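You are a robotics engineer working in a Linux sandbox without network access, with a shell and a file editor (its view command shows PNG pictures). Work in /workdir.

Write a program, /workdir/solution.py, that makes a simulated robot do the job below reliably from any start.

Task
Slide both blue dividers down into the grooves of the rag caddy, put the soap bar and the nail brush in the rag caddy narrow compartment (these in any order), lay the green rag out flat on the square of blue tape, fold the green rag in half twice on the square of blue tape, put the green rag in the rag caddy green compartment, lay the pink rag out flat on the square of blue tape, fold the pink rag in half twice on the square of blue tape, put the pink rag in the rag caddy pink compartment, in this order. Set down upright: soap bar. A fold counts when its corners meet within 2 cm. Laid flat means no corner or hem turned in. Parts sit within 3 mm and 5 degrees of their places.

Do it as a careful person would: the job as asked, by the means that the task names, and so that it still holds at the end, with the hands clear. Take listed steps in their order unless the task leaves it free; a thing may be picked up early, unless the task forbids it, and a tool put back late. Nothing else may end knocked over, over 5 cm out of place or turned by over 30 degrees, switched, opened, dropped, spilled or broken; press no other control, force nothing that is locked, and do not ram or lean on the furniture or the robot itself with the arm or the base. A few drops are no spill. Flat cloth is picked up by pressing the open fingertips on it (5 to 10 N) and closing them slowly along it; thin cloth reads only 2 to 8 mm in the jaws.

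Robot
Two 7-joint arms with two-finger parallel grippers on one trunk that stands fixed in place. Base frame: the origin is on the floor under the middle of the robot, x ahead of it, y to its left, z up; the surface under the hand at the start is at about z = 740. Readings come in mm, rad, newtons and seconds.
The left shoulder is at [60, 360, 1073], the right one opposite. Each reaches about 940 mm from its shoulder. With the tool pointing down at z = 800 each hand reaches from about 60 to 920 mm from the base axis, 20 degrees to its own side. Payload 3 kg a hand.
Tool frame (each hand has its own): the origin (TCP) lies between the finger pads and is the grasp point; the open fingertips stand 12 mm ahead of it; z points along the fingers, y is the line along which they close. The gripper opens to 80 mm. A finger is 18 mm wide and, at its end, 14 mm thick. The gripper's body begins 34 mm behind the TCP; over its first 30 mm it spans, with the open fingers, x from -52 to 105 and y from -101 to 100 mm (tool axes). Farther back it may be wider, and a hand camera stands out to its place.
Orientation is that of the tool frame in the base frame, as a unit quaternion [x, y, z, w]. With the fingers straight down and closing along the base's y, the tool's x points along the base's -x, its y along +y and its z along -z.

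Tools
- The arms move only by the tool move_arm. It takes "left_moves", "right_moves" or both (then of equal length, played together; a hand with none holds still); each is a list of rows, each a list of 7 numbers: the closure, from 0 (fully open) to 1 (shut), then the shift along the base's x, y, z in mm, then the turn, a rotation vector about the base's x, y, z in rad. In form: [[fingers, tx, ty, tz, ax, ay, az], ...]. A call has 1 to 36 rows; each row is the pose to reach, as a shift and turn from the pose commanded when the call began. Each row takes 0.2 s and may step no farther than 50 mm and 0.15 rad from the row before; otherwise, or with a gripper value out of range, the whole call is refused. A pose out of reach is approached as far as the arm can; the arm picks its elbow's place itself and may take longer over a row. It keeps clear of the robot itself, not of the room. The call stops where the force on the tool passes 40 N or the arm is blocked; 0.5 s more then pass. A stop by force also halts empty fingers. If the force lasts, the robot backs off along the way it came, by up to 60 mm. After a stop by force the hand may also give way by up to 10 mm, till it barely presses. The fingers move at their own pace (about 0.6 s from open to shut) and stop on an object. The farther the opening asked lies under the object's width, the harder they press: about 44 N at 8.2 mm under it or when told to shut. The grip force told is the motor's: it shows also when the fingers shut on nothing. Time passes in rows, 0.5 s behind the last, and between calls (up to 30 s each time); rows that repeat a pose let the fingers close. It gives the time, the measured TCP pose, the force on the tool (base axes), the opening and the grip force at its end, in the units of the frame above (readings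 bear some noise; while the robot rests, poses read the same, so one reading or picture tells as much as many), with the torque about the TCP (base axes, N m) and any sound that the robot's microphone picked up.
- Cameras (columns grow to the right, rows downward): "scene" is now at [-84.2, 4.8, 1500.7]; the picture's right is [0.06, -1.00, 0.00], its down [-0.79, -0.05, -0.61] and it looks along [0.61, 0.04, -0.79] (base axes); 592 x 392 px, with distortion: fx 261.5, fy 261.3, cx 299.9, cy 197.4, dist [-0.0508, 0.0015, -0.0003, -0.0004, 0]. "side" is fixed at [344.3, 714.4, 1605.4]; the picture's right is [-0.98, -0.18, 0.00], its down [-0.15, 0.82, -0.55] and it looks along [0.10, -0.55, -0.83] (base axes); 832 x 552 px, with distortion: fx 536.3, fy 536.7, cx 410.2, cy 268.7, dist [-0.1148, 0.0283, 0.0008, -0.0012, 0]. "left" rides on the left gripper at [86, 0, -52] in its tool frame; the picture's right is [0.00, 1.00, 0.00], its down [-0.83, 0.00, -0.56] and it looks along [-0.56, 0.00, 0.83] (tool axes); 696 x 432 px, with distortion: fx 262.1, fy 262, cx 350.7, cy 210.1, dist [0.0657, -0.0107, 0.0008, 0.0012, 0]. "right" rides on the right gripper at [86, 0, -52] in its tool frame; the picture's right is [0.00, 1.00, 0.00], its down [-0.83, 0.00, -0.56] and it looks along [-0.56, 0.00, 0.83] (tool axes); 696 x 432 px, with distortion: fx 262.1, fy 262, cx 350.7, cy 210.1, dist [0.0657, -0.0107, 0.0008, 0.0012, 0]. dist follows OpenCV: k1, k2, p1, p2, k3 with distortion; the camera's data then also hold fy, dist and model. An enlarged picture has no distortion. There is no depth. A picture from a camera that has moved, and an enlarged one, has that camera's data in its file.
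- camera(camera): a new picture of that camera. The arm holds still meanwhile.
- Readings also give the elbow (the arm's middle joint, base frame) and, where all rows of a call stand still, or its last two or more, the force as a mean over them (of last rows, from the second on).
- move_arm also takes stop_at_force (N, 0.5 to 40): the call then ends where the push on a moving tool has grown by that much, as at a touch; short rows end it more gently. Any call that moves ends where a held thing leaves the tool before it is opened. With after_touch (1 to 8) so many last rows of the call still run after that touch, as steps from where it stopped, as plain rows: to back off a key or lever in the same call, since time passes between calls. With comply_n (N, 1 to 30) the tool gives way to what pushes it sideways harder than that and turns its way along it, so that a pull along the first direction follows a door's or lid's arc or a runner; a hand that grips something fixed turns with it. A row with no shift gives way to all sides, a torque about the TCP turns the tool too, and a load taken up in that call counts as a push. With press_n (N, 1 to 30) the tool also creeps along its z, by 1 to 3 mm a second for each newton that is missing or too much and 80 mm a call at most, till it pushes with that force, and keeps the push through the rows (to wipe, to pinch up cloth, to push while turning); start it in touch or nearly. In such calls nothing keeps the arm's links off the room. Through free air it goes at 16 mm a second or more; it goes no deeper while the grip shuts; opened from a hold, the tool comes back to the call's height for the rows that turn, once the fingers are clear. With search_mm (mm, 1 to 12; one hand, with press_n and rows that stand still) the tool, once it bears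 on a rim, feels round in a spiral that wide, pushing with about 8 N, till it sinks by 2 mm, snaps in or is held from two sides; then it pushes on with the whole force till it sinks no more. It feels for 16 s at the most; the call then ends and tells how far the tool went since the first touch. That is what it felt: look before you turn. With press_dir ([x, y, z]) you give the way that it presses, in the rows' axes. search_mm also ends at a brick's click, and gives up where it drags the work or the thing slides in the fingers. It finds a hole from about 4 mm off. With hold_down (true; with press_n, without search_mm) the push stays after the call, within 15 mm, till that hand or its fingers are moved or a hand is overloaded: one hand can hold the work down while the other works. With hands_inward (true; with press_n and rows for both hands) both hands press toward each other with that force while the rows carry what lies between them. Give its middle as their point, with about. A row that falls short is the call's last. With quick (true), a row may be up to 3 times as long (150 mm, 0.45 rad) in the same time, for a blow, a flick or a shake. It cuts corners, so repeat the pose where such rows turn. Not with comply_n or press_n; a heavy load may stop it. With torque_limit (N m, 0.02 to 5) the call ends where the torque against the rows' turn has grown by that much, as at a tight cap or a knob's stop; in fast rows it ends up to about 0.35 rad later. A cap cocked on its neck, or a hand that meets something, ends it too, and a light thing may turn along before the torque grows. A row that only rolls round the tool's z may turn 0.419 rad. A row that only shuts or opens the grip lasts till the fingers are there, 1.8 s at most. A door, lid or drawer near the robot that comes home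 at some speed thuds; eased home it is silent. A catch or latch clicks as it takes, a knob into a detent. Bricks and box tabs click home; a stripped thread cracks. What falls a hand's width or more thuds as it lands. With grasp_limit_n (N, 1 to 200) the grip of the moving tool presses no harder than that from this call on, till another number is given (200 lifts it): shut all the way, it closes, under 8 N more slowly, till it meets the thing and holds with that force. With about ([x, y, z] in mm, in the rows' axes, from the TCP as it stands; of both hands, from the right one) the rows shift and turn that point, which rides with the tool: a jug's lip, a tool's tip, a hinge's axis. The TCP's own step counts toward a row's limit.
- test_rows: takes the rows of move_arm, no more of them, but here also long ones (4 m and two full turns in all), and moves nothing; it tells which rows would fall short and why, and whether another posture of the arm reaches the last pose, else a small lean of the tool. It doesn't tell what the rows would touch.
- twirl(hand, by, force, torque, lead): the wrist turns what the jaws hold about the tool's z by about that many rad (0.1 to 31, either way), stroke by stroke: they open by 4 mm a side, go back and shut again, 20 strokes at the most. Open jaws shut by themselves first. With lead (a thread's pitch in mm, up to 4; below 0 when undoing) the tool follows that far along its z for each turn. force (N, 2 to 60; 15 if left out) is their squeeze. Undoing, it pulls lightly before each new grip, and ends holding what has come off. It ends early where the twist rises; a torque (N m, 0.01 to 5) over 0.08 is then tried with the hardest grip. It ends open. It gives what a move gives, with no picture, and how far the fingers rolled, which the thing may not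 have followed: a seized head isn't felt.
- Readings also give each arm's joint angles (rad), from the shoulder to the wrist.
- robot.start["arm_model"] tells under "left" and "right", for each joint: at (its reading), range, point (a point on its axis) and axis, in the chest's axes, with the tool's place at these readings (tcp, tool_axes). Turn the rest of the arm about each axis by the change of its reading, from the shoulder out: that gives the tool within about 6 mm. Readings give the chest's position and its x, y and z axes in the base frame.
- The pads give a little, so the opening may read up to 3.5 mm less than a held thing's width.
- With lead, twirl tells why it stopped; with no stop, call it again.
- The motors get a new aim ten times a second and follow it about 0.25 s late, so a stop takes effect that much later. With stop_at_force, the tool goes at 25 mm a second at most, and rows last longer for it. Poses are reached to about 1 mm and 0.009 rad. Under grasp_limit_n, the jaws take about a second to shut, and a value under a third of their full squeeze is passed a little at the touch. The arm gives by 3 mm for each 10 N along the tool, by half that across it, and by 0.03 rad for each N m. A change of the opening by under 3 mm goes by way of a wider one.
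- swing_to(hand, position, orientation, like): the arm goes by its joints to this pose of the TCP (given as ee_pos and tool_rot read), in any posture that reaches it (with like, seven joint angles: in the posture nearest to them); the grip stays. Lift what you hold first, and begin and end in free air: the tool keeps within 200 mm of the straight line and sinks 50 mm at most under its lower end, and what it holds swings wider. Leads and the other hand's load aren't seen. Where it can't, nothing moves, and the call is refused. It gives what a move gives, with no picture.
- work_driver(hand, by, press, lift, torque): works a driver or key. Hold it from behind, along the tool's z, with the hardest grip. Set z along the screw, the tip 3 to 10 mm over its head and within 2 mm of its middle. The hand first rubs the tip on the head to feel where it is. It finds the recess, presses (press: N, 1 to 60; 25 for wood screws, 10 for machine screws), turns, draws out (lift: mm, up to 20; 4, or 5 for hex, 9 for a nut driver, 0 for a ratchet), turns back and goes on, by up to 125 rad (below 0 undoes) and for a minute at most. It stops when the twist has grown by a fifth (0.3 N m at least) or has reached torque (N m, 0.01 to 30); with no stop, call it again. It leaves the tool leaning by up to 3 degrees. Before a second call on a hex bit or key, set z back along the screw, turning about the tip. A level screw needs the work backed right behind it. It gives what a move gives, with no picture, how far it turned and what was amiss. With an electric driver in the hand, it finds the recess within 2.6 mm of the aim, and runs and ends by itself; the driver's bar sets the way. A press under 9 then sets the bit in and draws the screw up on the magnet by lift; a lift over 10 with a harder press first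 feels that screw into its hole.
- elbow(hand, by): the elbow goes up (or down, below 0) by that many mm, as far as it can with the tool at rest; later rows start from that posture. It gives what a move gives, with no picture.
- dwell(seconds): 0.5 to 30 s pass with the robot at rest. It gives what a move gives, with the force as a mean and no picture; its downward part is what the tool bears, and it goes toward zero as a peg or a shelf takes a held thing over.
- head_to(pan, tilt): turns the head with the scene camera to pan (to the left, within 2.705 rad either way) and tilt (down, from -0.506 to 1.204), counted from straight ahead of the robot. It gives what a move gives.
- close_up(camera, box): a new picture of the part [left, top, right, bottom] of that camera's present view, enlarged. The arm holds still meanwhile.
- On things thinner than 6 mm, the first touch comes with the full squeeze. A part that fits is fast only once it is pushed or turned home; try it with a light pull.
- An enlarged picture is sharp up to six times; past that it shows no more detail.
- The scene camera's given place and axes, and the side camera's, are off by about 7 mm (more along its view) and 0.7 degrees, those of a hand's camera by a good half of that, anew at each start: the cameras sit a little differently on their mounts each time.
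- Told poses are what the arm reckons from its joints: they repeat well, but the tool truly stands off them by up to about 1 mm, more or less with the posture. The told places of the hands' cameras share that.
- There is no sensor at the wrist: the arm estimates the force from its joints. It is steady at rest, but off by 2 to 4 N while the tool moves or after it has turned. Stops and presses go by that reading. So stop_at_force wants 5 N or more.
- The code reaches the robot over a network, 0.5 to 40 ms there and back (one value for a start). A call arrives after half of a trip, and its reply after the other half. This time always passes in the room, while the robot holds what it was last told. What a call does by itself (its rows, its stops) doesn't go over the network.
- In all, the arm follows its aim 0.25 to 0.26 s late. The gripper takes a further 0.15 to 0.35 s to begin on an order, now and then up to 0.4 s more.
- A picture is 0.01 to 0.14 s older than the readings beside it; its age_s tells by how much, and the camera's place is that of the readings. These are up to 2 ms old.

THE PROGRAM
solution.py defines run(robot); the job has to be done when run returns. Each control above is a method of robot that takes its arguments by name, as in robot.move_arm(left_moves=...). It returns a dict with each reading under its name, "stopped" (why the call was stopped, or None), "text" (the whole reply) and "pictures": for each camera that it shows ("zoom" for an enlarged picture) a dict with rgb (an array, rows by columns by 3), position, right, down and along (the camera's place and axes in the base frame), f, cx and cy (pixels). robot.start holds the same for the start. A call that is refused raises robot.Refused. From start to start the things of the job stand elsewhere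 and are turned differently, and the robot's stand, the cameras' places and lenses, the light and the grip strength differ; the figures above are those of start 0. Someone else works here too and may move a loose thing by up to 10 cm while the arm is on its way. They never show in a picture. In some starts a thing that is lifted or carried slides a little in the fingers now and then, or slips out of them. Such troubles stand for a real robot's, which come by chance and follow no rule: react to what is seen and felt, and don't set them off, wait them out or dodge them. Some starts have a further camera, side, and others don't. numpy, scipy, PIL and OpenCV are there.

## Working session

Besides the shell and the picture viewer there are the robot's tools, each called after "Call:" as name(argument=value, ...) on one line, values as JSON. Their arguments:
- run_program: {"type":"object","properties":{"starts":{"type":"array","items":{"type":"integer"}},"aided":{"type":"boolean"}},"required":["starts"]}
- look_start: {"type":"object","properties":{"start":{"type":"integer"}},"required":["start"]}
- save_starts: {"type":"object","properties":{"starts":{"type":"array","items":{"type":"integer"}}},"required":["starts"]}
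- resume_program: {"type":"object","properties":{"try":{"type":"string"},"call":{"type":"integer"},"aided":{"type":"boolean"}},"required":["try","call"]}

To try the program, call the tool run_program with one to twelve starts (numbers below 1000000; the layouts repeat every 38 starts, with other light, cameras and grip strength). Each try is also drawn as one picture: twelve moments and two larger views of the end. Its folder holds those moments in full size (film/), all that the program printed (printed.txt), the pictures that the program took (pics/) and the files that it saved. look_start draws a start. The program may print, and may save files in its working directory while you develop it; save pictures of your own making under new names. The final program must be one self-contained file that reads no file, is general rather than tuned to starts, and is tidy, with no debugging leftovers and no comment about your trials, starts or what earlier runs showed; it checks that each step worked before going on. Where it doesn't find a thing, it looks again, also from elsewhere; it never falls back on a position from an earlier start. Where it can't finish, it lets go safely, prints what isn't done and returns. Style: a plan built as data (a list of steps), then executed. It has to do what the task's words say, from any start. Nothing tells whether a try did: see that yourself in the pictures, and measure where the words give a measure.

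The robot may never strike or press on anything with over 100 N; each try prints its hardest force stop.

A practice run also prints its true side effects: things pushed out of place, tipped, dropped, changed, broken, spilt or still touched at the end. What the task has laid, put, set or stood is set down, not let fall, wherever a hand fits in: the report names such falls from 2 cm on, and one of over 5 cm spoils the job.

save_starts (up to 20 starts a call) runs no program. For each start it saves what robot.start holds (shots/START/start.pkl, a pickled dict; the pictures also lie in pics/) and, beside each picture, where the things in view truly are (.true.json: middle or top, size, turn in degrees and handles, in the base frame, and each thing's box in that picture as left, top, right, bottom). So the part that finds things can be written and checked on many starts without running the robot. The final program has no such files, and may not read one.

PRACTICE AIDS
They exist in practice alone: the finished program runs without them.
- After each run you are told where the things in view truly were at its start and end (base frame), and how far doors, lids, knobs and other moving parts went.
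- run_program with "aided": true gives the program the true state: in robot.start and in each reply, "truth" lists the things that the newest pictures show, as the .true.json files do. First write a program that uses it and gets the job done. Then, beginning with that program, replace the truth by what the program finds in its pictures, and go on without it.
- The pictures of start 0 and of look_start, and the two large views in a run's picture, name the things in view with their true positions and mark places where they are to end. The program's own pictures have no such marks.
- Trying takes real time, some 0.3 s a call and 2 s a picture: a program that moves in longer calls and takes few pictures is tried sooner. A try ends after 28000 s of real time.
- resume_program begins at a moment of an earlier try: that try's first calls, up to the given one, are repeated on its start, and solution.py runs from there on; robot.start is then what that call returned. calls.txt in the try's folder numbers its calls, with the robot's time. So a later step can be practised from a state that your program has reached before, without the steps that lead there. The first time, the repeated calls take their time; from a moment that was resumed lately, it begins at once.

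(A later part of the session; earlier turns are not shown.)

```bash
cd /workdir/dev; cat p1_base.py dbg.py p2_rig.py
```

```text
"""Fits out a rag caddy, then flattens, folds and stows two rags.

Lengths are in mm and angles in rad. Places are in the base frame unless they are called own.
A pose is (x, y, yaw) on the table; a frame is a 4 x 4 matrix from own to base coordinates.
"""
import collections
import itertools
import math

import cv2
import numpy as np
from scipy import ndimage, optimize
from scipy.spatial.transform import Rotation

HANDS = ("left", "right")
OTHER = {"left": "right", "right": "left"}
SIGN = {"left": 1.0, "right": -1.0}
SHOULDER = {"left": np.array([60.0, 360.0]), "right": np.array([60.0, -360.0])}
TABLE = 740.0
TIP = 12.0
TOUCH = TABLE + TIP
DOWN = np.diag([-1.0, 1.0, -1.0])
QUARTER = math.pi / 2


class Trouble(Exception):
    """A step cannot be finished."""


# ---------------------------------------------------------------- geometry


def vec(*values):
    return np.array(values, float)


def at(xy, z):
    return vec(xy[0], xy[1], z)


def norm(v):
    return float(np.linalg.norm(v))


def unit(v):
    return np.asarray(v, float) / max(norm(v), 1e-9)


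def heading(angle):
    return vec(math.cos(angle), math.sin(angle))


def bearing(v):
    return math.atan2(v[1], v[0])


def left_of(v):
    return vec(-v[1], v[0])


def wrap(angle, period=2 * math.pi):
    return (angle + period / 2) % period - period / 2


def turn(rotvec):
    return Rotation.from_rotvec(rotvec).as_matrix()


def rotvec_of(matrix):
    return Rotation.from_matrix(matrix).as_rotvec()


def to_world(pose, points):
    points = np.array(points, float)
    c, s = math.cos(pose[2]), math.sin(pose[2])
    points[..., :2] = points[..., :2] @ np.array([[c, s], [-s, c]]) + pose[:2]
    return points


def to_own(pose, points):
    points = np.array(points, float)
    c, s = math.cos(pose[2]), math.sin(pose[2])
    points[..., :2] = (points[..., :2] - pose[:2]) @ np.array([[c, -s], [s, c]])
    return points


def frame(origin, axes=np.eye(3)):
    matrix = np.eye(4)
    matrix[:3, :3], matrix[:3, 3] = axes, origin
    return matrix


def frame_of(pose, z=TABLE):
    return frame(at(pose, z), turn([0, 0, pose[2]]))


def pose_of(matrix):
    return vec(matrix[0, 3], matrix[1, 3], bearing(matrix[:, 0]))


def carried(matrix, points):
    return np.asarray(points, float) @ matrix[:3, :3].T + matrix[:3, 3]


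def rectangle(half_x, half_y, centre=(0.0, 0.0)):
    return np.array([[-1, -1], [1, -1], [1, 1], [-1, 1]]) * vec(half_x, half_y) + centre


def box_corners(half, centre=(0.0, 0.0, 0.0)):
    return np.array(list(itertools.product((-1, 1), repeat=3))) * half + centre


def in_box(own, half_x, half_y, centre=(0.0, 0.0)):
    return (np.abs(own[..., 0] - centre[0]) <= half_x) & (np.abs(own[..., 1] - centre[1]) <= half_y)


def clearance(a, b):
    """The gap between two convex polygons, taken across their sides; below zero where they overlap."""
    sides = np.r_[a - np.roll(a, 1, axis=0), b - np.roll(b, 1, axis=0)]
    normals = sides[:, ::-1] * (1, -1) / np.maximum(np.linalg.norm(sides, axis=1, keepdims=True), 1e-9)
    p, q = a @ normals.T, b @ normals.T
    return float(np.maximum(p.min(axis=0) - q.max(axis=0), q.min(axis=0) - p.max(axis=0)).max())


# ---------------------------------------------------------------- pictures


class View:
    """A picture with its camera's geometry, corrected by fix (a turn and a shift in the camera's axes)."""

    def __init__(self, picture, camera, fix, wood=None):
        self.camera = camera
        self.rgb = np.asarray(picture["rgb"], np.float32)
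        self.size = vec(self.rgb.shape[1], self.rgb.shape[0])
        self.told_place = np.array(picture["position"], float)
        u, _, vt = np.linalg.svd(np.array([picture["right"], picture["down"], picture["along"]], float))
        self.told_axes = u @ vt
        self.focal = vec(picture["f"], picture.get("fy") or picture["f"])
        self.centre = vec(picture["cx"], picture["cy"])
        self.dist = np.zeros(5) if picture.get("dist") is None else np.array(picture["dist"], float)
        self.wood = wood
        self.correct(fix)

    def correct(self, fix):
        self.axes = turn(fix[:3]) @ self.told_axes
        self.place = self.told_place + fix[3:] @ self.told_axes

    def project(self, points):
        local = (np.asarray(points, float) - self.place) @ self.axes.T
        depth = np.maximum(local[..., 2], 1.0)
        x, y = local[..., 0] / depth, local[..., 1] / depth
        k1, k2, p1, p2, k3 = self.dist
        r2 = np.minimum(x * x + y * y, 3.5)
        gain = 1 + r2 * (k1 + r2 * (k2 + r2 * k3))
        u = x * gain + 2 * p1 * x * y + p2 * (r2 + 2 * x * x)
        v = y * gain + 2 * p2 * x * y + p1 * (r2 + 2 * y * y)
        return np.stack([u, v], -1) * self.focal + self.centre

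    def rays(self, pixels):
        pixels = np.asarray(pixels, float)
        flat = ((pixels - self.centre) / self.focal).reshape(-1, 1, 2)
        criteria = (cv2.TERM_CRITERIA_COUNT, 20, 0)
        flat = cv2.undistortPointsIter(flat, np.eye(3), self.dist, None, None, criteria).reshape(-1, 2)
        return (np.c_[flat, np.ones(len(flat))] @ self.axes).reshape(*pixels.shape[:-1], 3)

    def on_level(self, pixels, z):
        rays = self.rays(pixels)
        return self.place + rays * ((z - self.place[2]) / rays[..., 2])[..., None]

    def inside(self, pixels, margin=1.0):
        return np.all((pixels >= margin) & (pixels <= self.size - 1 - margin), axis=-1)

    def sample(self, pixels):
        maps = np.asarray(pixels, np.float32)
        return cv2.remap(self.rgb, maps[..., 0], maps[..., 1], cv2.INTER_LINEAR, borderMode=cv2.BORDER_REPLICATE)

    def tint(self, rgb):
        """Red and blue against green, with the table's wood at zero, and brightness; all on a log scale."""
        red, green, blue = np.moveaxis(np.log(rgb + 4.0), -1, 0)
        return np.stack([red - green - self.wood[0], blue - green - self.wood[1], green], -1)

    def mask(self, colour):
        return has_colour(self.tint(cv2.GaussianBlur(self.rgb, (0, 0), 0.7)), colour)


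def has_colour(tint, name):
    red, blue = tint[..., 0], tint[..., 1]
    if name == "green":
        return (red < -0.2) & (blue < 0.02 - 0.35 * (red + 0.2)) & (blue > -0.6)
    if name == "pink":
        return (red > 0.02) & (blue > 0.19) & (blue < 0.62)
    if name == "blue":
        return (red < -0.28) & (blue > 0.42)
    if name == "yellow":
        return (blue < -0.42) & (red < 0.16) & (red > -0.2)
    if name == "brown":
        return (red > 0.06) & (red < 0.45) & (blue < 0.1) & (blue > -0.45)
    if name == "wood":
        return (red > -0.15) & (red < 0.4) & (blue < 0.17) & (blue > -0.45)
    raise ValueError(name)


class TopView:
    """A picture redrawn as a map of the level z; rows run along x and columns along y."""

    def __init__(self, view, low, high, z, step):
        self.low, self.step = np.array(low, float), step
        xs, ys = np.arange(low[0], high[0], step), np.arange(low[1], high[1], step)
        self.grid = np.stack(np.meshgrid(xs, ys, indexing="ij"), -1)
        pixels = view.project(np.dstack([self.grid, np.full(self.grid.shape[:2], z)]))
        self.seen = view.inside(pixels)
        self.rgb = view.sample(pixels)
        self.tint = view.tint(cv2.GaussianBlur(self.rgb, (0, 0), 0.8))

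    def mask(self, colour):
        if colour != "dark":
            return has_colour(self.tint, colour) & self.seen
        light = self.tint[..., 2]
        surround = ndimage.grey_closing(ndimage.uniform_filter(light, 3), size=int(130 / self.step))
        return (light < surround - 0.35) & self.seen & ~self.mask("green") & ~self.mask("pink")

    def world(self, cells):
        return self.low + np.asarray(cells, float) * self.step

    def cells(self, points):
        return (np.asarray(points, float)[..., :2] - self.low) / self.step

    def lookup(self, layer, points):
        cells = np.rint(self.cells(points)).astype(int)
        valid = np.all((cells >= 0) & (cells < layer.shape[:2]), axis=-1)
        cells = np.clip(cells, 0, np.array(layer.shape[:2]) - 1)
        return layer[cells[..., 0], cells[..., 1]] * valid


def wood_tint(view):
    """The commonest tint on the table top, which takes out a camera's colour cast."""
    view.wood = np.zeros(2)
    top = TopView(view, (280, -450), (900, 600), TABLE, 4.0)
    tints = top.tint[top.seen][:, :2]
    tints = tints[(tints[:, 0] > 0.0) & (tints[:, 0] < 0.4) & (tints[:, 1] < -0.12) & (tints[:, 1] > -0.55)]
    if len(tints) < 200:
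        return vec(0.17, -0.31)
    wood = np.median(tints, axis=0)
    for radius in (0.1, 0.07, 0.05, 0.04):
        near = np.linalg.norm(tints - wood, axis=1) < radius
        wood = np.median(tints[near], axis=0) if near.any() else wood
    return wood


import time, pickle
_log = open('log.txt', 'w')
_T0 = time.time()
_G = {'n': 0, 'truth': {}, 'clock': 0, 'calls': 0}
np.set_printoptions(precision=1, suppress=True, linewidth=200)
def log(*a):
    print(f"{_G['clock']:.0f}s c{_G['calls']}", *a, file=_log, flush=True)
def dbg_reply(rig, control, reply):
    _G['calls'] += 1
    _G['clock'] = reply.get('clock', _G['clock'])
    if reply.get('stopped'): log('   STOP', reply['stopped'][8:75])
    extra = [l for l in reply['text'].split('\n') if control == 'move_arm' and not l.startswith(('clock', 'left_', 'right_', 'chest', 'head', 'left joints', 'right joints', 'stopped', 'hardest', 'stops so'))]
    if extra: log('   TEXT', ' | '.join(extra)[:220])
    dbg_truth(reply)
def dbg_truth(reply):
    if reply.get('truth'):
        _G['truth'].pop('dividers', None) if any(t['name'] == 'divider' for t in reply['truth']) else None
        for t in reply['truth']:
            if t['name'] == 'divider': _G['truth'].setdefault('dividers', []).append(t)
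            else: _G['truth'][t['name']] = t
def tpose(name):
    t = _G['truth'].get(name)
    return vec(*(t.get('centre') or t['top'])[:2], math.radians(t['yaw'])) if t else None
def dbg_pose(tag, name, *poses):
    t = tpose(name)
    log(tag, name, _G.get('fit'), *[np.r_[p[:2], math.degrees(p[2])] if t is None else np.r_[p[:2] - t[:2], math.degrees(wrap(p[2] - t[2]))] for p in poses])
def dbg_box(tag, name, placed):
    ts = _G['truth'].get('dividers', []) if name == 'divider' else [_G['truth'][name]] if name in _G['truth'] else []
    t = min(ts, key=lambda t: norm(t['centre'] - placed[:3, 3])) if ts else None
    log(tag, name, _G.get('fit'), placed[:3, 3], 'tilt', round(math.degrees(math.acos(min(1, placed[2, 2]))), 1), *(['err', placed[:3, 3] - t['centre'], 'true tilt', t['tilt']] if t else []))
def say(rig, tag, *hands):
    log(tag, *[f"| {h[0]} p{rig.place(h)} y{math.degrees(rig.state(h)[3]):.1f} F{rig.force(h)} w{rig.width(h)}" for h in hands or HANDS])
def true_rag(colour):
    t = _G['truth'].get(colour + ' rag')
    if not t: return None
    c = np.array(t['own_corners'])
    log('      TRUE', colour, c.astype(int).tolist(), 'sides', np.round(np.linalg.norm(c - np.roll(c, -1, 0), axis=1)).astype(int).tolist(), 'open', t['lies_open'], 'top', t['top_z'])
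    return c
def dbg_top(top, tag, lines=(), dots=(), colour=None):
    im = np.ascontiguousarray(np.clip(top.rgb * top.seen[..., None], 0, 255).astype(np.uint8)[::-1, ::-1, ::-1])
    def px(P):
        c = top.cells(np.array(P)); return np.rint(np.stack([top.seen.shape[1] - 1 - c[..., 1], top.seen.shape[0] - 1 - c[..., 0]], -1)).astype(np.int32)
    for l in lines: cv2.polylines(im, [px(l)], True, (255, 255, 255), 1)
    for d in dots: cv2.circle(im, tuple(px(d).tolist()), 4, (0, 0, 255), -1)
    t = _G['truth'].get(str(colour) + ' rag')
    for i, c in enumerate(t['own_corners'] if t else []):
        cv2.circle(im, tuple(px(c).tolist()), 3, (0, 0, 0), 1); cv2.putText(im, str(i), tuple((px(c) + 4).tolist()), 0, 0.45, (0, 0, 0))
    _G['n'] += 1
    cv2.putText(im, f"{_G['n']} {tag}", (4, im.shape[0] - 6), 0, 0.6, (0, 255, 255), 2)
    cv2.imwrite(f"d{_G['n']:02d}_{tag.split()[0]}.jpg", im)
def keep(views, tag, **more):
    out = [dict(rgb=v.rgb.astype(np.uint8), camera=v.camera, view=dict(position=v.place, right=v.axes[0], down=v.axes[1], along=v.axes[2], f=v.focal[0], fy=v.focal[1], cx=v.centre[0], cy=v.centre[1], dist=v.dist), wood=v.wood, truth=dict(_G['truth']), **more) for v in views]
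    _G['n'] += 1
    pickle.dump(out, open(f"k{_G['n']:02d}_{tag}.pkl", 'wb'))
def dbg_state(job):
    rig = job.rig
    st = dict(fix={k: v.tolist() for k, v in rig.fix.items()}, wood={k: v.tolist() for k, v in rig.wood.items()}, posture=rig.posture, gap=rig.gap,
              square=None if job.square is None else job.square.tolist(), things=[(None if t.pose is None else t.pose.tolist(), None if t.home is None else t.home.tolist()) for t in (job.caddy, job.board)])
    _G.setdefault('states', {})[_G['calls']] = st
    pickle.dump(_G['states'], open('states.pkl', 'wb'))
def dbg_name(tag, ext='jpg'):
    _G['n'] += 1
    return f"d{_G['n']:02d}_{tag}.{ext}"
def dbg_outline(o, colour, corners, hems):
    c = true_rag(colour)
    cc = [p for _, p in o.clean_corners()]
    err = [] if c is None else [np.round(min((p - k[:2] for k in c), key=norm)).astype(int).tolist() for p in cc]
    log(f'OUTLINE area {o.area / RAG ** 2:.3f} corners {len(cc)} err {err} hems {len(hems)} flat {corners is not None}')
    dbg_top(o.top, f'outline {o.area / RAG ** 2:.2f} h{len(hems)}', [], cc, colour)
    pickle.dump(dict(rgb=o.top.rgb.astype(np.uint8), tint=o.top.tint.astype(np.float16), low=o.top.low, truth=c, colour=colour), open(f"d{_G['n']:02d}_top.pkl", 'wb'))
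def dbg_scan(profiles, fit, colour):
    tr = []
    for p in profiles:
        if p.truth:
            k = np.array(p.truth['own_corners']); tr.append(to_own(p.pose, k[np.argmin(k[:, 2])]))
    log('SCAN length', round(HANG_Z - fit.x[2]), 'tip', fit.x, 'miss', np.abs(fit.fun).max().round(1), *(['true', np.mean(tr, 0), np.ptp(tr, axis=0), 'corner drops', np.sort(HANG_Z - k[:, 2]).astype(int)] if tr else []))
    ims = []
    for p in profiles:
        im = np.ascontiguousarray(np.clip(p.rgb, 0, 255).astype(np.uint8)[::-1, :, ::-1])
        cv2.drawContours(im, cv2.findContours(p.mask[::-1].astype(np.uint8), cv2.RETR_EXTERNAL, cv2.CHAIN_APPROX_NONE)[0], -1, (255, 255, 255), 1)
        ims.append(im[:, 70:-70])
    im = np.zeros((300, 200, 3), np.uint8)
    for dz, col in ((56, (0, 0, 200)), (36, (0, 160, 0)), (17, (255, 80, 0))):
        for c in section(profiles, fit.x, dz): cv2.circle(im, (int(100 + c[0]), int(150 - c[1])), 1, col, -1)
    for e, w in hems_of(section(profiles, fit.x, 56)): cv2.line(im, (int(100 + e[0]), int(150 - e[1])), (int(100 + e[0] + 20 * w[0]), int(150 - e[1] - 20 * w[1])), (255, 255, 255))
    cv2.circle(im, (100, 150), 2, (0, 255, 255), -1); cv2.circle(im, (int(100 + fit.x[0]), int(150 - fit.x[1])), 2, (255, 255, 255), -1)
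    name = dbg_name('scan'); cv2.imwrite(name, np.hstack(ims + [im]))
    pickle.dump([{k: (v.astype(np.uint8) if k == 'rgb' else v) for k, v in p.__dict__.items()} for p in profiles], open(name[:-3] + 'pkl', 'wb'))
def dbg_took(rig, free, colour, before, profile, goal, miss):
    after = rig.look(free); t = _G['truth'].get(colour + ' rag')
    log('TOOK', free, 'w', rig.width(free), 'miss', miss, 'off', rig.place(free) - goal, 'corners at', np.sort(np.linalg.norm(np.array(t['own_corners']) - rig.place(free), axis=1)).astype(int) if t else '')
    ims = [cv2.resize(v.rgb[::-1, 150:-150, ::-1].astype(np.uint8), (275, 300)) for v in (before, after)]
    cv2.imwrite(dbg_name('took'), np.hstack([np.ascontiguousarray(np.clip(profile.rgb, 0, 255).astype(np.uint8)[::-1, 70:-70, ::-1])] + ims))
def dbg_side(rig, middle):
    v = rig.zoom('scene', box_corners(vec(10, 200, 160), middle - (0, 0, 130)))
    cv2.imwrite(dbg_name('spread'), v.rgb[..., ::-1].astype(np.uint8))
def dbg_corner(colour, before, after):
    t = _G['truth'].get(colour + ' rag')
    if t: log('   corner err scene', *[min((p - np.array(k[:2]) for k in t['own_corners']), key=norm) for p in (before, after)])
def dbg_spread(tag, colour, pose=None, own=(0, 0)):
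    t = _G['truth'].get(colour + ' rag')
    if not t: return
    c = np.array(t['own_corners']); c = c if pose is None else to_own(pose, c) - (*own, TABLE)
    c = c[np.argsort(c[:, 2])]
    log(tag, colour, 'spread', np.linalg.norm(c[:, None] - c[None], axis=2).max().round(1), c.round().astype(int).tolist(), 'top', t['top_z'], 'open', t['lies_open'])
def dbg_strip(o, colour, pose, own, sides):
    t = _G['truth'].get(colour + ' rag')
    if t:
        c = to_own(pose, np.array(t['own_corners'])) - (0, sides.mean(), TABLE); c = c[np.lexsort((c[:, 2], c[:, 1] > 0))]
        log('FOLD1 miss', c[1] - c[0], c[3] - c[2], 'corners', c.round().astype(int).tolist(), 'top', t['top_z'])
    log('   strip slant', round(pose[2], 3), 'x', np.percentile(own[:, 0], (0.5, 99.5)), 'y', np.ptp(sides).round(1), 'area', round(o.area / RAG ** 2, 3))
    dbg_top(o.top, 'strip', [], [], colour)
    pickle.dump(dict(rgb=o.top.rgb.astype(np.uint8), tint=o.top.tint.astype(np.float16), low=o.top.low, step=o.top.step, truth=t, colour=colour), open(f"d{_G['n']:02d}_strip.pkl", 'wb'))
def dbg_pack(o, colour):
    ex, ey = o.extent(vec(1, 0)), o.extent(vec(0, 1))
    dbg_spread('FOLD2', colour, vec(ex[1], ey[0], 0))
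    log('   pack', np.ptp(ex).round(1), np.ptp(ey).round(1), 'area', round(o.area / RAG ** 2, 3))
    dbg_top(o.top, 'pack', [], [], colour)
    pickle.dump(dict(rgb=o.top.rgb.astype(np.uint8), tint=o.top.tint.astype(np.float16), low=o.top.low, step=o.top.step, truth=_G['truth'].get(colour + ' rag'), colour=colour), open(f"d{_G['n']:02d}_pack.pkl", 'wb'))


# ---------------------------------------------------------------- the robot

NEAREST, FARTHEST, STRETCHED = 340.0, 770.0, 795.0
TRAVEL = TABLE + 150


def reach_of(hand, xy):
    return norm(np.asarray(xy)[:2] - SHOULDER[hand])


def reaches(hand, xy, near=NEAREST, far=FARTHEST):
    return near <= reach_of(hand, xy) <= far


def within_reach(hand, xy):
    outward = np.asarray(xy)[:2] - SHOULDER[hand]
    return SHOULDER[hand] + unit(outward) * np.clip(norm(outward), NEAREST + 20, FARTHEST - 20)


def eased(hand, xy, radius=NEAREST):
    """The place, moved ahead as far as it takes to keep the radius from the shoulder."""
    aside = xy[1] - SHOULDER[hand][1]
    return vec(max(xy[0], SHOULDER[hand][0] + math.sqrt(max(radius ** 2 - aside ** 2, 0))), xy[1])


def middle_yaw(hand, xy):
    """The yaw at which the last joint is in the middle of its range."""
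    return bearing(np.asarray(xy)[:2] - SHOULDER[hand]) - SIGN[hand] * math.pi / 4


def wrist_room(hand, xy, yaw):
    return 2.86 - abs(yaw - middle_yaw(hand, xy))


def easy_yaw(hand, xy, yaw, period=math.pi):
    """Of the yaws that are the same but for the period, the one that suits the wrist best."""
    best = middle_yaw(hand, xy) + SIGN[hand] * (0.38 if period < 4 else 0.0)
    return best + wrap(yaw - best, period)


def facing(hand):
    """The yaw at which a hand closes along x and its camera looks toward the other hand."""
    return -SIGN[hand] * QUARTER


def lean(hand, xy, yaw):
    """Pitch and roll that stretch the arm's reach to a far point, or ease the elbow at a near one."""
    outward = np.asarray(xy)[:2] - SHOULDER[hand]
    amount = np.interp(norm(outward), (240, 330, 780, 835, 880), (-0.3, 0, 0, 0.22, 0.55))
    ahead = heading(yaw)
    return {"pitch": -amount * unit(outward) @ ahead, "roll": amount * unit(outward) @ left_of(ahead)}


def attitude(yaw, pitch, roll):
    """Fingers down and closing across the heading yaw; pitch leans the tips toward the hand's camera."""
    return turn([0, 0, yaw]) @ turn([roll, 0, 0]) @ turn([0, pitch, 0]) @ DOWN


def angles_of(axes):
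    yaw, roll, pitch = Rotation.from_matrix(axes @ DOWN).as_euler("ZXY")
    return yaw, pitch, roll


class Aim:
    """A waypoint of one hand; what is left out stays as it is.

    pace is the longest step of a row, and rows the least count of them; a gentle move starts and ends softly."""

    def __init__(self, place=None, yaw=None, pitch=None, roll=None, gap=None, pace=48.0, rows=1, gentle=False):
        self.values = list([None] * 3 if place is None else place) + [yaw, pitch, roll, gap]
        self.pace, self.rows, self.gentle = pace, rows, gentle

    def after(self, before):
        return np.array([b if v is None else v for v, b in zip(self.values, before)], float)


def height(z, **options):
    return Aim((None, None, z), **options)


class Rig:
    """The arms and cameras, in absolute poses: place, yaw, pitch, roll and the gap between the fingers."""

    def __init__(self, robot):
        self.robot = robot
        self.reading = robot.start
        self.posture = {hand: robot.start[hand + "_joint angles"] for hand in HANDS}
        self.gap = {hand: self.width(hand) for hand in HANDS}
        self.fix = {camera: np.zeros(6) for camera in HANDS + ("scene",)}
        self.wood, self.wide = {}, {}
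        for camera in self.fix:
            if camera not in robot.start["pictures"]: continue  #D
            self.wide[camera] = View(robot.start["pictures"][camera], camera, self.fix[camera])
            self.wood[camera] = self.wide[camera].wood = wood_tint(self.wide[camera])

    def place(self, hand):
        return np.array(self.reading[hand + "_ee_pos"], float)

    def tool(self, hand):
        return frame(self.place(hand), Rotation.from_quat(self.reading[hand + "_tool_rot"]).as_matrix())

    def force(self, hand):
        return np.array(self.reading[hand + "_contact_force"], float)

    def width(self, hand):
        return float(self.reading[hand + "_width"])

    def state(self, hand):
        """Place, yaw, pitch, roll and gap; the last joint tells which way round the yaw has gone."""
        yaw, pitch, roll = angles_of(self.tool(hand)[:3, :3])
        rough = bearing(self.place(hand)[:2] - SHOULDER[hand]) + SIGN[hand] * self.reading[hand + "_joint angles"][6]
        return np.r_[self.place(hand), rough + wrap(yaw - rough), pitch, roll, self.gap[hand]]

    def call(self, control, **arguments):
        reply = getattr(self.robot, control)(**arguments)
        if "left_ee_pos" in reply:
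            self.reading = reply
        dbg_reply(self, control, reply)  #D
        return reply

    def move(self, paths, rest=0, **options):
        """Takes each hand in paths through its list of aims, in step. Returns why it stopped, or None."""
        tracks = {hand: [self.state(hand)] for hand in paths}
        for index in range(max(len(path) for path in paths.values())):
            aims = {hand: path[index] if index < len(path) else Aim() for hand, path in paths.items()}
            changes = {hand: aim.after(tracks[hand][-1]) - tracks[hand][-1] for hand, aim in aims.items()}
            gentle = any(aim.gentle for aim in aims.values())
            steps = max(max(norm(c[:3]) / aims[h].pace, (norm(c[3:5]) + abs(c[5])) / 0.14) for h, c in changes.items())
            count = max(math.ceil(steps * (1.9 if gentle else 1)), *(aim.rows for aim in aims.values()))
            shares = np.arange(1, count + 1) / count
            if gentle:
                shares = shares ** 3 * (10 - 15 * shares + 6 * shares ** 2)
            for hand, track in tracks.items():
                track += list(track[-1] + shares[:, None] * changes[hand])
        for track in tracks.values():
            track += [track[-1]] * rest
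        for first in range(0, len(next(iter(tracks.values()))) - 1, 36):
            rows = {}
            for hand, track in tracks.items():
                origin, part = track[first], track[first + 1:first + 37]
                rows[hand + "_moves"] = [
                    [float(np.clip(1 - s[6] / 80, 0, 1)), *(s[:3] - origin[:3]).tolist(),
                     *rotvec_of(attitude(*s[3:6]) @ attitude(*origin[3:6]).T).tolist()] for s in part]
                self.gap[hand] = part[-1][6]
            stopped = self.call("move_arm", **rows, **options)["stopped"]
            if stopped:
                return stopped
        return None

    def go(self, hand, *aims, **options):
        return self.move({hand: list(aims)}, **options)

    def aim_at(self, hand, tool, **options):
        """The aim that brings the tool to a frame, by the shorter way round."""
        yaw, pitch, roll = angles_of(tool[:3, :3])
        return Aim(tool[:3, 3], easy_yaw(hand, tool[:3, 3], yaw, 2 * math.pi), pitch, roll, **options)

    def travel(self, hand, xy, z, yaw, pitch=0.0, roll=0.0, gap=None, pace=48.0):
        """Rises clear of the things on the table, crosses over and comes down at the place."""
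        start = self.place(hand)
        level = max(z, min(start[2], TRAVEL + 60), TRAVEL if norm(start[:2] - xy[:2]) > 30 else 0)
        aims = [height(level, pace=pace)] if start[2] < level - 20 and start[2] < TRAVEL else []
        middle = (start[:2] + xy[:2]) / 2
        if reach_of(hand, middle) < NEAREST and norm(start[:2] - xy[:2]) > 150:
            aims.append(Aim(at(within_reach(hand, middle), level), pace=pace))
        aims.append(Aim(at(xy, level), yaw, pitch, roll, gap, pace))
        if level > z:
            aims.append(height(z, pace=pace))
        return self.go(hand, *aims, rest=1)

    def park(self, *hands):
        """Raises the hands out of the scene camera's way and brings strayed elbows back."""
        spots = {hand: vec(580, SIGN[hand] * 385, TABLE + 410) for hand in hands or HANDS}
        away = [hand for hand, spot in spots.items() if norm(self.place(hand) - spot) > 15]
        if away:
            self.move({h: [Aim(at(eased(h, self.place(h)), max(self.place(h)[2], TRAVEL))),
                           Aim(at(eased(h, self.place(h)) + (0, SIGN[h] * 70), max(self.place(h)[2], TRAVEL + 60))),
                           Aim(spots[h], 0, 0, 0)] for h in away})
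        for hand in away:
            elbow = self.reading[hand + "_elbow"]
            joints = self.reading[hand + "_joint angles"]
            if abs(elbow[1] - SHOULDER[hand][1]) > 70 or abs(joints[0]) > 0.9:
                try:
                    self.call("swing_to", hand=hand, position=spots[hand].tolist(), orientation=[0, 1, 0, 0],
                              like=self.posture[hand])
                except self.robot.Refused:
                    pass

    def look(self, camera):
        picture = self.call("camera", camera=camera)["pictures"][camera]
        self.wide[camera] = View(picture, camera, self.fix[camera], self.wood[camera])
        return self.wide[camera]

    def zoom(self, camera, points):
        """A close-up that takes in the points. A hand's camera must have had a look from its present pose."""
        wide = self.wide[camera]
        wide.correct(self.fix[camera])
        pixels = wide.project(points).reshape(-1, 2)
        low, high = pixels.min(axis=0), pixels.max(axis=0)
        half = wide.size / 2 * np.clip(np.max((high - low + 4) / wide.size), 1 / 6, 1)
        middle = np.clip((low + high) / 2, half, wide.size - half)
        box = [int(v) for v in np.r_[np.floor(middle - half), np.floor(middle + half)]]
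        picture = self.call("close_up", camera=camera, box=box)["pictures"]["zoom"]
        return View(picture, camera, self.fix[camera], self.wood[camera])

    def overview(self, low, high):
        """The scene camera's close-up of a part of the table."""
        low, high = np.asarray(low, float), np.asarray(high, float)
        return self.zoom("scene", box_corners(at((high - low) / 2, 15), at((low + high) / 2, TABLE + 15)))
```

```bash
cd /workdir/dev; cat p3_fit.py p4_cal.py
```

```text
# ---------------------------------------------------------------- fitting known shapes to pictures

ON_TABLE, IN_JAWS, FREE = (0, 1, 5), (0, 1, 2, 4, 5), (0, 1, 2, 3, 4, 5)
Fit = collections.namedtuple("Fit", "frame doubt support")


def step_from(colour, to=None):
    """Approves of an edge that has the colour on its inner side and another one on its outer side."""
    if to:
        return lambda inner, outer: has_colour(inner, colour) & has_colour(outer, to)
    return lambda inner, outer: has_colour(inner, colour) & ~has_colour(outer, colour)


def line_marks(start, end, outward, trim, spacing):
    """Marks along an edge, each a row of its point, the edge's direction and the outward direction."""
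    along = unit(end - start)
    steps = np.arange(trim, norm(end - start) - trim + 0.1, spacing)
    return np.array([[start + s * along, along, outward] for s in steps]).reshape(-1, 3, 3)


def outline_marks(corners, z, trim, spacing, facing=1.0):
    return np.concatenate([line_marks(at(a, z), at(b, z), at(-facing * left_of(unit(b - a)), 0), trim, spacing)
                           for a, b in zip(corners, np.roll(corners, -1, axis=0))])


def box_marks(half, eye, spacing, centre=(0.0, 0.0, 0.0)):
    """Marks along the outline that a box shows to a camera at eye."""
    eye, axes, marks = eye - centre, np.eye(3), [np.zeros((0, 3, 3))]
    for k, (a, b) in itertools.product(range(3), itertools.product((-1, 1), repeat=2)):
        i, j = (k + 1) % 3, (k + 2) % 3
        if (a * eye[i] > half[i]) != (b * eye[j] > half[j]):
            middle = a * half[i] * axes[i] + b * half[j] * axes[j]
            outward = unit(np.cross(axes[k], middle - eye))
            marks.append(line_marks(centre + middle - half[k] * axes[k], centre + middle + half[k] * axes[k],
                                    outward * np.sign(outward @ middle), min(2.5, 0.6 * half[k]),
                                    min(spacing, 0.2 * half[k])))
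    return np.concatenate(marks)


def unhidden(marks, eye, boxes):
    """The marks that none of the boxes, each a half size and a centre, hides from the eye."""
    for half, centre in boxes:
        ways = eye - marks[:, 0] + 1e-9
        shares = np.sort([(centre + side * (half + 2) - marks[:, 0]) / ways for side in (-1, 1)], axis=0)
        marks = marks[shares[1].min(axis=1) < np.maximum(shares[0].max(axis=1), 0)]
    return marks


def find_edges(view, marks, placed, span, accept):
    """Looks across each mark for a step in colour. Gives rows of own point, pixel and the edge's normal."""
    points = carried(placed, marks[:, 0])
    shown = view.inside(view.project(points), 2) & ((points - view.place) @ view.axes[2] > 20)
    marks, points = marks[shown], points[shown]
    if not len(marks):
        return np.zeros((0, 7))
    pixels = view.project(points)
    along, across = (view.project(points + marks[:, k] @ placed[:3, :3].T) - pixels for k in (1, 2))
    along /= np.maximum(np.linalg.norm(along, axis=1, keepdims=True), 1e-9)
    normal = along[:, ::-1] * (1, -1)
    scale = np.sum(normal * across, axis=1, keepdims=True)
    normal *= np.sign(scale)
    side = 3.0
    reach = np.clip(np.abs(scale) * span, 1.0, 90.0)
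    offsets = np.arange(-np.ceil(reach.max() + side), np.ceil(reach.max() + side) + 0.1, 0.5)
    track = pixels[:, None] + offsets[None, :, None] * normal[:, None]
    profile = sum(view.sample(track + k * along[:, None]) for k in (-1.5, -0.5, 0.5, 1.5)) / 4
    slope = np.linalg.norm(ndimage.gaussian_filter1d(np.sqrt(profile + 4), 1.6, axis=1, order=1), axis=2)
    tint, shift = view.tint(profile), int(2 * side)
    good = accept(np.roll(tint, shift, axis=1), np.roll(tint, -shift, axis=1))
    good &= (np.abs(offsets) <= reach) & view.inside(track, 4)
    good &= (slope >= np.roll(slope, 1, axis=1)) & (slope > np.roll(slope, -1, axis=1))
    rows = np.nonzero(good.any(axis=1))[0]
    best = np.argmax(slope * good, axis=1)[rows]
    before, peak, after = (slope[rows, best + k] for k in (-1, 0, 1))
    offset = offsets[best] + 0.25 * (before - after) / np.minimum(before - 2 * peak + after, -1e-6)
    return np.c_[marks[rows, 0], pixels[rows] + offset[:, None] * normal[rows], normal[rows]]


def sight(view, model, placed, span):
    """Where the view shows the edges of a model, which gives its marks and their tests for a camera's own place."""
    eye = carried(np.linalg.inv(placed), view.place)
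    return np.concatenate([find_edges(view, marks, placed, span, accept) for marks, accept in model(eye)])


def misses(view, sighting, placed):
    return np.sum((view.project(carried(placed, sighting[:, :3])) - sighting[:, 3:5]) * sighting[:, 5:], axis=1)


def nudged(placed, freedom, amounts):
    """The frame moved along (0 to 2) and about (3 to 5) its own axes; a turn of 1 is a hundredth of a rad."""
    twist = np.zeros(6)
    twist[list(freedom)] = amounts
    return placed @ frame(twist[:3], turn(twist[3:] / 100))


def fit_model(views, model, placed, freedom, spans):
    """Moves the frame till the model's edges lie on those in the views.

    The fit's doubt is in mm; its support counts the marks that lie on their edges against those that do not."""
    for span in spans:
        sightings = [sight(view, model, placed, span) for view in views]

        def residuals(amounts):
            moved = nudged(placed, freedom, amounts)
            return np.concatenate([misses(v, s, moved) for v, s in zip(views, sightings)] + [amounts / 30])

        fit = optimize.least_squares(residuals, np.zeros(len(freedom)), loss="soft_l1", f_scale=0.7, max_nfev=25)
        placed = nudged(placed, freedom, fit.x)
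    close = np.abs(fit.fun) < 1.5
    close[-len(freedom):] = True
    radius = max((np.linalg.norm(s[:, :3], axis=1).max() for s in sightings if len(s)), default=1.0)
    slopes = fit.jac[close] * np.where(np.array(freedom) < 3, 1.0, 100 / radius)
    firmness = np.linalg.eigvalsh(slopes.T @ slopes)[0]
    _G['fit'] = (int(close.sum()), len(close), round(float(np.median(np.abs(fit.fun))), 2))  #D
    doubt = 4.0 / math.sqrt(max(firmness, 1e-4)) if close.sum() >= 30 else math.inf
    return Fit(placed, doubt, float(np.sum(1 - np.minimum(np.abs(fit.fun), 3) / 1.5)))


def match_pose(view, layers, yaws, low, high, step=5.0):
    """The pose at which templates fit best, and how well; layers holds (colour, height, weights by own place)."""
    tops = {z: TopView(view, low, high, TABLE + z, step) for z in {layer[1] for layer in layers}}
    maps = [tops[z].mask(colour).astype(np.float32) for colour, z, _ in layers]
    offsets = np.arange(-int(250 / step), int(250 / step) + 1) * step
    grid = np.stack(np.meshgrid(offsets, offsets, indexing="ij"), -1)
    best = (-np.inf, None)
    for yaw in yaws:
        own = to_own(vec(0, 0, yaw), grid)
        weights = [template(own).astype(np.float32) for _, _, template in layers]
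        score = sum(cv2.filter2D(m, -1, w, borderType=cv2.BORDER_CONSTANT) for m, w in zip(maps, weights))
        score /= sum(w.clip(0).sum() for w in weights)
        cell = np.unravel_index(np.argmax(score), score.shape)
        if score[cell] > best[0]:
            best = (float(score[cell]), np.r_[low + np.array(cell) * step, yaw])
    return best


# ---------------------------------------------------------------- the things, in their own frames

TAPE_OUTER, TAPE_INNER = 175.0, 157.0
TAPE_MARKS = np.r_[outline_marks(rectangle(TAPE_OUTER, TAPE_OUTER), 0.2, 28, 7),
                   outline_marks(rectangle(TAPE_INNER, TAPE_INNER), 0.2, 10, 7, facing=-1)]
TAPE_LAYERS = [("blue", 0, lambda own: in_box(own, TAPE_OUTER, TAPE_OUTER) & ~in_box(own, TAPE_INNER, TAPE_INNER))]

FLOOR, RIM = 6.0, 40.0
CADDY_OUTER, CADDY_INNER = (90.0, 200.0), (83.0, 193.0)
MATS = {"green": -109.9, "pink": 63.5}
GROOVES = (-23.2, 150.2)
NARROW = 173.2
MAT_MARKS = {colour: outline_marks(rectangle(80, 80, (0, y)), FLOOR + 0.3, 5, 4) for colour, y in MATS.items()}
CADDY_LAYERS = [("green", FLOOR, lambda own: in_box(own, 80, 80, (0, MATS["green"]))),
                ("pink", FLOOR, lambda own: in_box(own, 80, 80, (0, MATS["pink"]))),
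                ("brown", RIM, lambda own: in_box(own, *CADDY_OUTER) & ~in_box(own, 75, 175, (0, -10)))]

PLATE = vec(160, 40, 3)
POSTS, POST_TOP = (-15.0, -115.0), 20.0
DIVIDER, SOAP, BRUSH = vec(86.5, 3, 23), vec(13, 26, 18), vec(13, 32, 18)
RACKS = ((-65.0, -22.25), (-65.0, 22.25))
SOAP_STAND, BRUSH_STAND = (68.0, 0.0), (132.0, 0.0)
BARE_BOARD_LAYERS = [("dark", FLOOR, lambda own: 2.0 * in_box(own, 160, 40) - in_box(own, 180, 60))]
FULL_BOARD_LAYERS = [("dark", 20, lambda own: 1.5 * in_box(own, 160, 45) - 0.5 * in_box(own, 190, 90)),
                     ("yellow", 30, lambda own: 5.0 * in_box(own, 16, 28, SOAP_STAND))]


def tape_model(eye):
    return [(TAPE_MARKS, step_from("blue", "wood"))]


def darker_wood(inner, outer):
    return has_colour(inner, "wood") & has_colour(outer, "wood") & (outer[..., 2] > inner[..., 2] + 0.2)


def caddy_model(eye):
    """The edges of the mats, or of the rim where it hides them, and the mouth of a groove right under the camera."""
    model = []
    for side, y in itertools.product((-1, 1), GROOVES):
        if norm(eye[:2] - (85 * side, y)) < 30 and eye[2] < RIM + 110:
            marks = outline_marks(rectangle(2, 3.5, (85 * side, y)), RIM, 1.0, 0.15)
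            model.append((marks[np.abs(marks[:, 2, 1]) > 0.5], darker_wood))
    for colour, marks in MAT_MARKS.items():
        marks = marks.copy()
        at_rim = marks[:, 0] + (eye - marks[:, 0]) * (RIM - FLOOR) / max(eye[2] - FLOOR, 1.0)
        beyond = np.abs(at_rim[:, :2]) > CADDY_INNER
        behind_wall = np.any(beyond & (at_rim[:, :2] * marks[:, 2, :2] > 0), axis=1)
        marks[behind_wall, 0] = np.clip(at_rim, at(np.negative(CADDY_INNER), RIM), at(CADDY_INNER, RIM))[behind_wall]
        model.append((marks[beyond.sum(axis=1) == behind_wall], step_from(colour, "wood")))
    return model


def board_model(eye):
    def on_table_or_tape(inner, outer):
        return darker_wood(inner, outer) | step_from("wood", "blue")(inner, outer)

    return [(box_marks(PLATE, eye, 4.0, vec(0, 0, PLATE[2])), on_table_or_tape)]


def box_model(half, colour):
    return lambda eye: [(box_marks(half, eye, 3.0), step_from(colour))]


def calibrate(rig, views, model, pose, spans):
    """Finds a flat model's pose together with how each camera truly sits on its mount."""
    cameras = sorted({view.camera for view in views})
    spread = np.concatenate([np.repeat([0.012, 7.0] if c == "scene" else [0.007, 4.0], 3) for c in cameras])
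    known = np.concatenate([rig.fix[c] for c in cameras])
    guess = np.r_[pose, known]

    def apply(x):
        for view in views:
            view.correct(x[3:].reshape(-1, 6)[cameras.index(view.camera)])

    for span in spans:
        apply(guess)
        sightings = [sight(view, model, frame_of(guess[:3]), span) for view in views]

        def residuals(x):
            apply(x)
            parts = [misses(view, sighting, frame_of(x[:3])) for view, sighting in zip(views, sightings)]
            return np.concatenate(parts + [(x[3:] - known) / spread])

        scales = np.r_[1, 1, 0.005, spread / 4]
        fit = optimize.least_squares(residuals, guess, loss="soft_l1", f_scale=0.7, x_scale=scales, max_nfev=30)
        guess = fit.x
    log('calib', guess[:2], round(math.degrees(guess[2]), 2), 'n', [len(s) for s in sightings], 'med', np.median(np.abs(fit.fun)).round(3), *[(c, np.degrees(f[:3]).round(2).tolist(), f[3:].round(1).tolist()) for c, f in zip(cameras, guess[3:].reshape(-1, 6))])  #D
    if len(fit.fun) < 40 * len(views) or np.median(np.abs(fit.fun)) > 0.6:
        return None
    rig.fix.update(zip(cameras, guess[3:].reshape(-1, 6)))
    return guess[:3]
```

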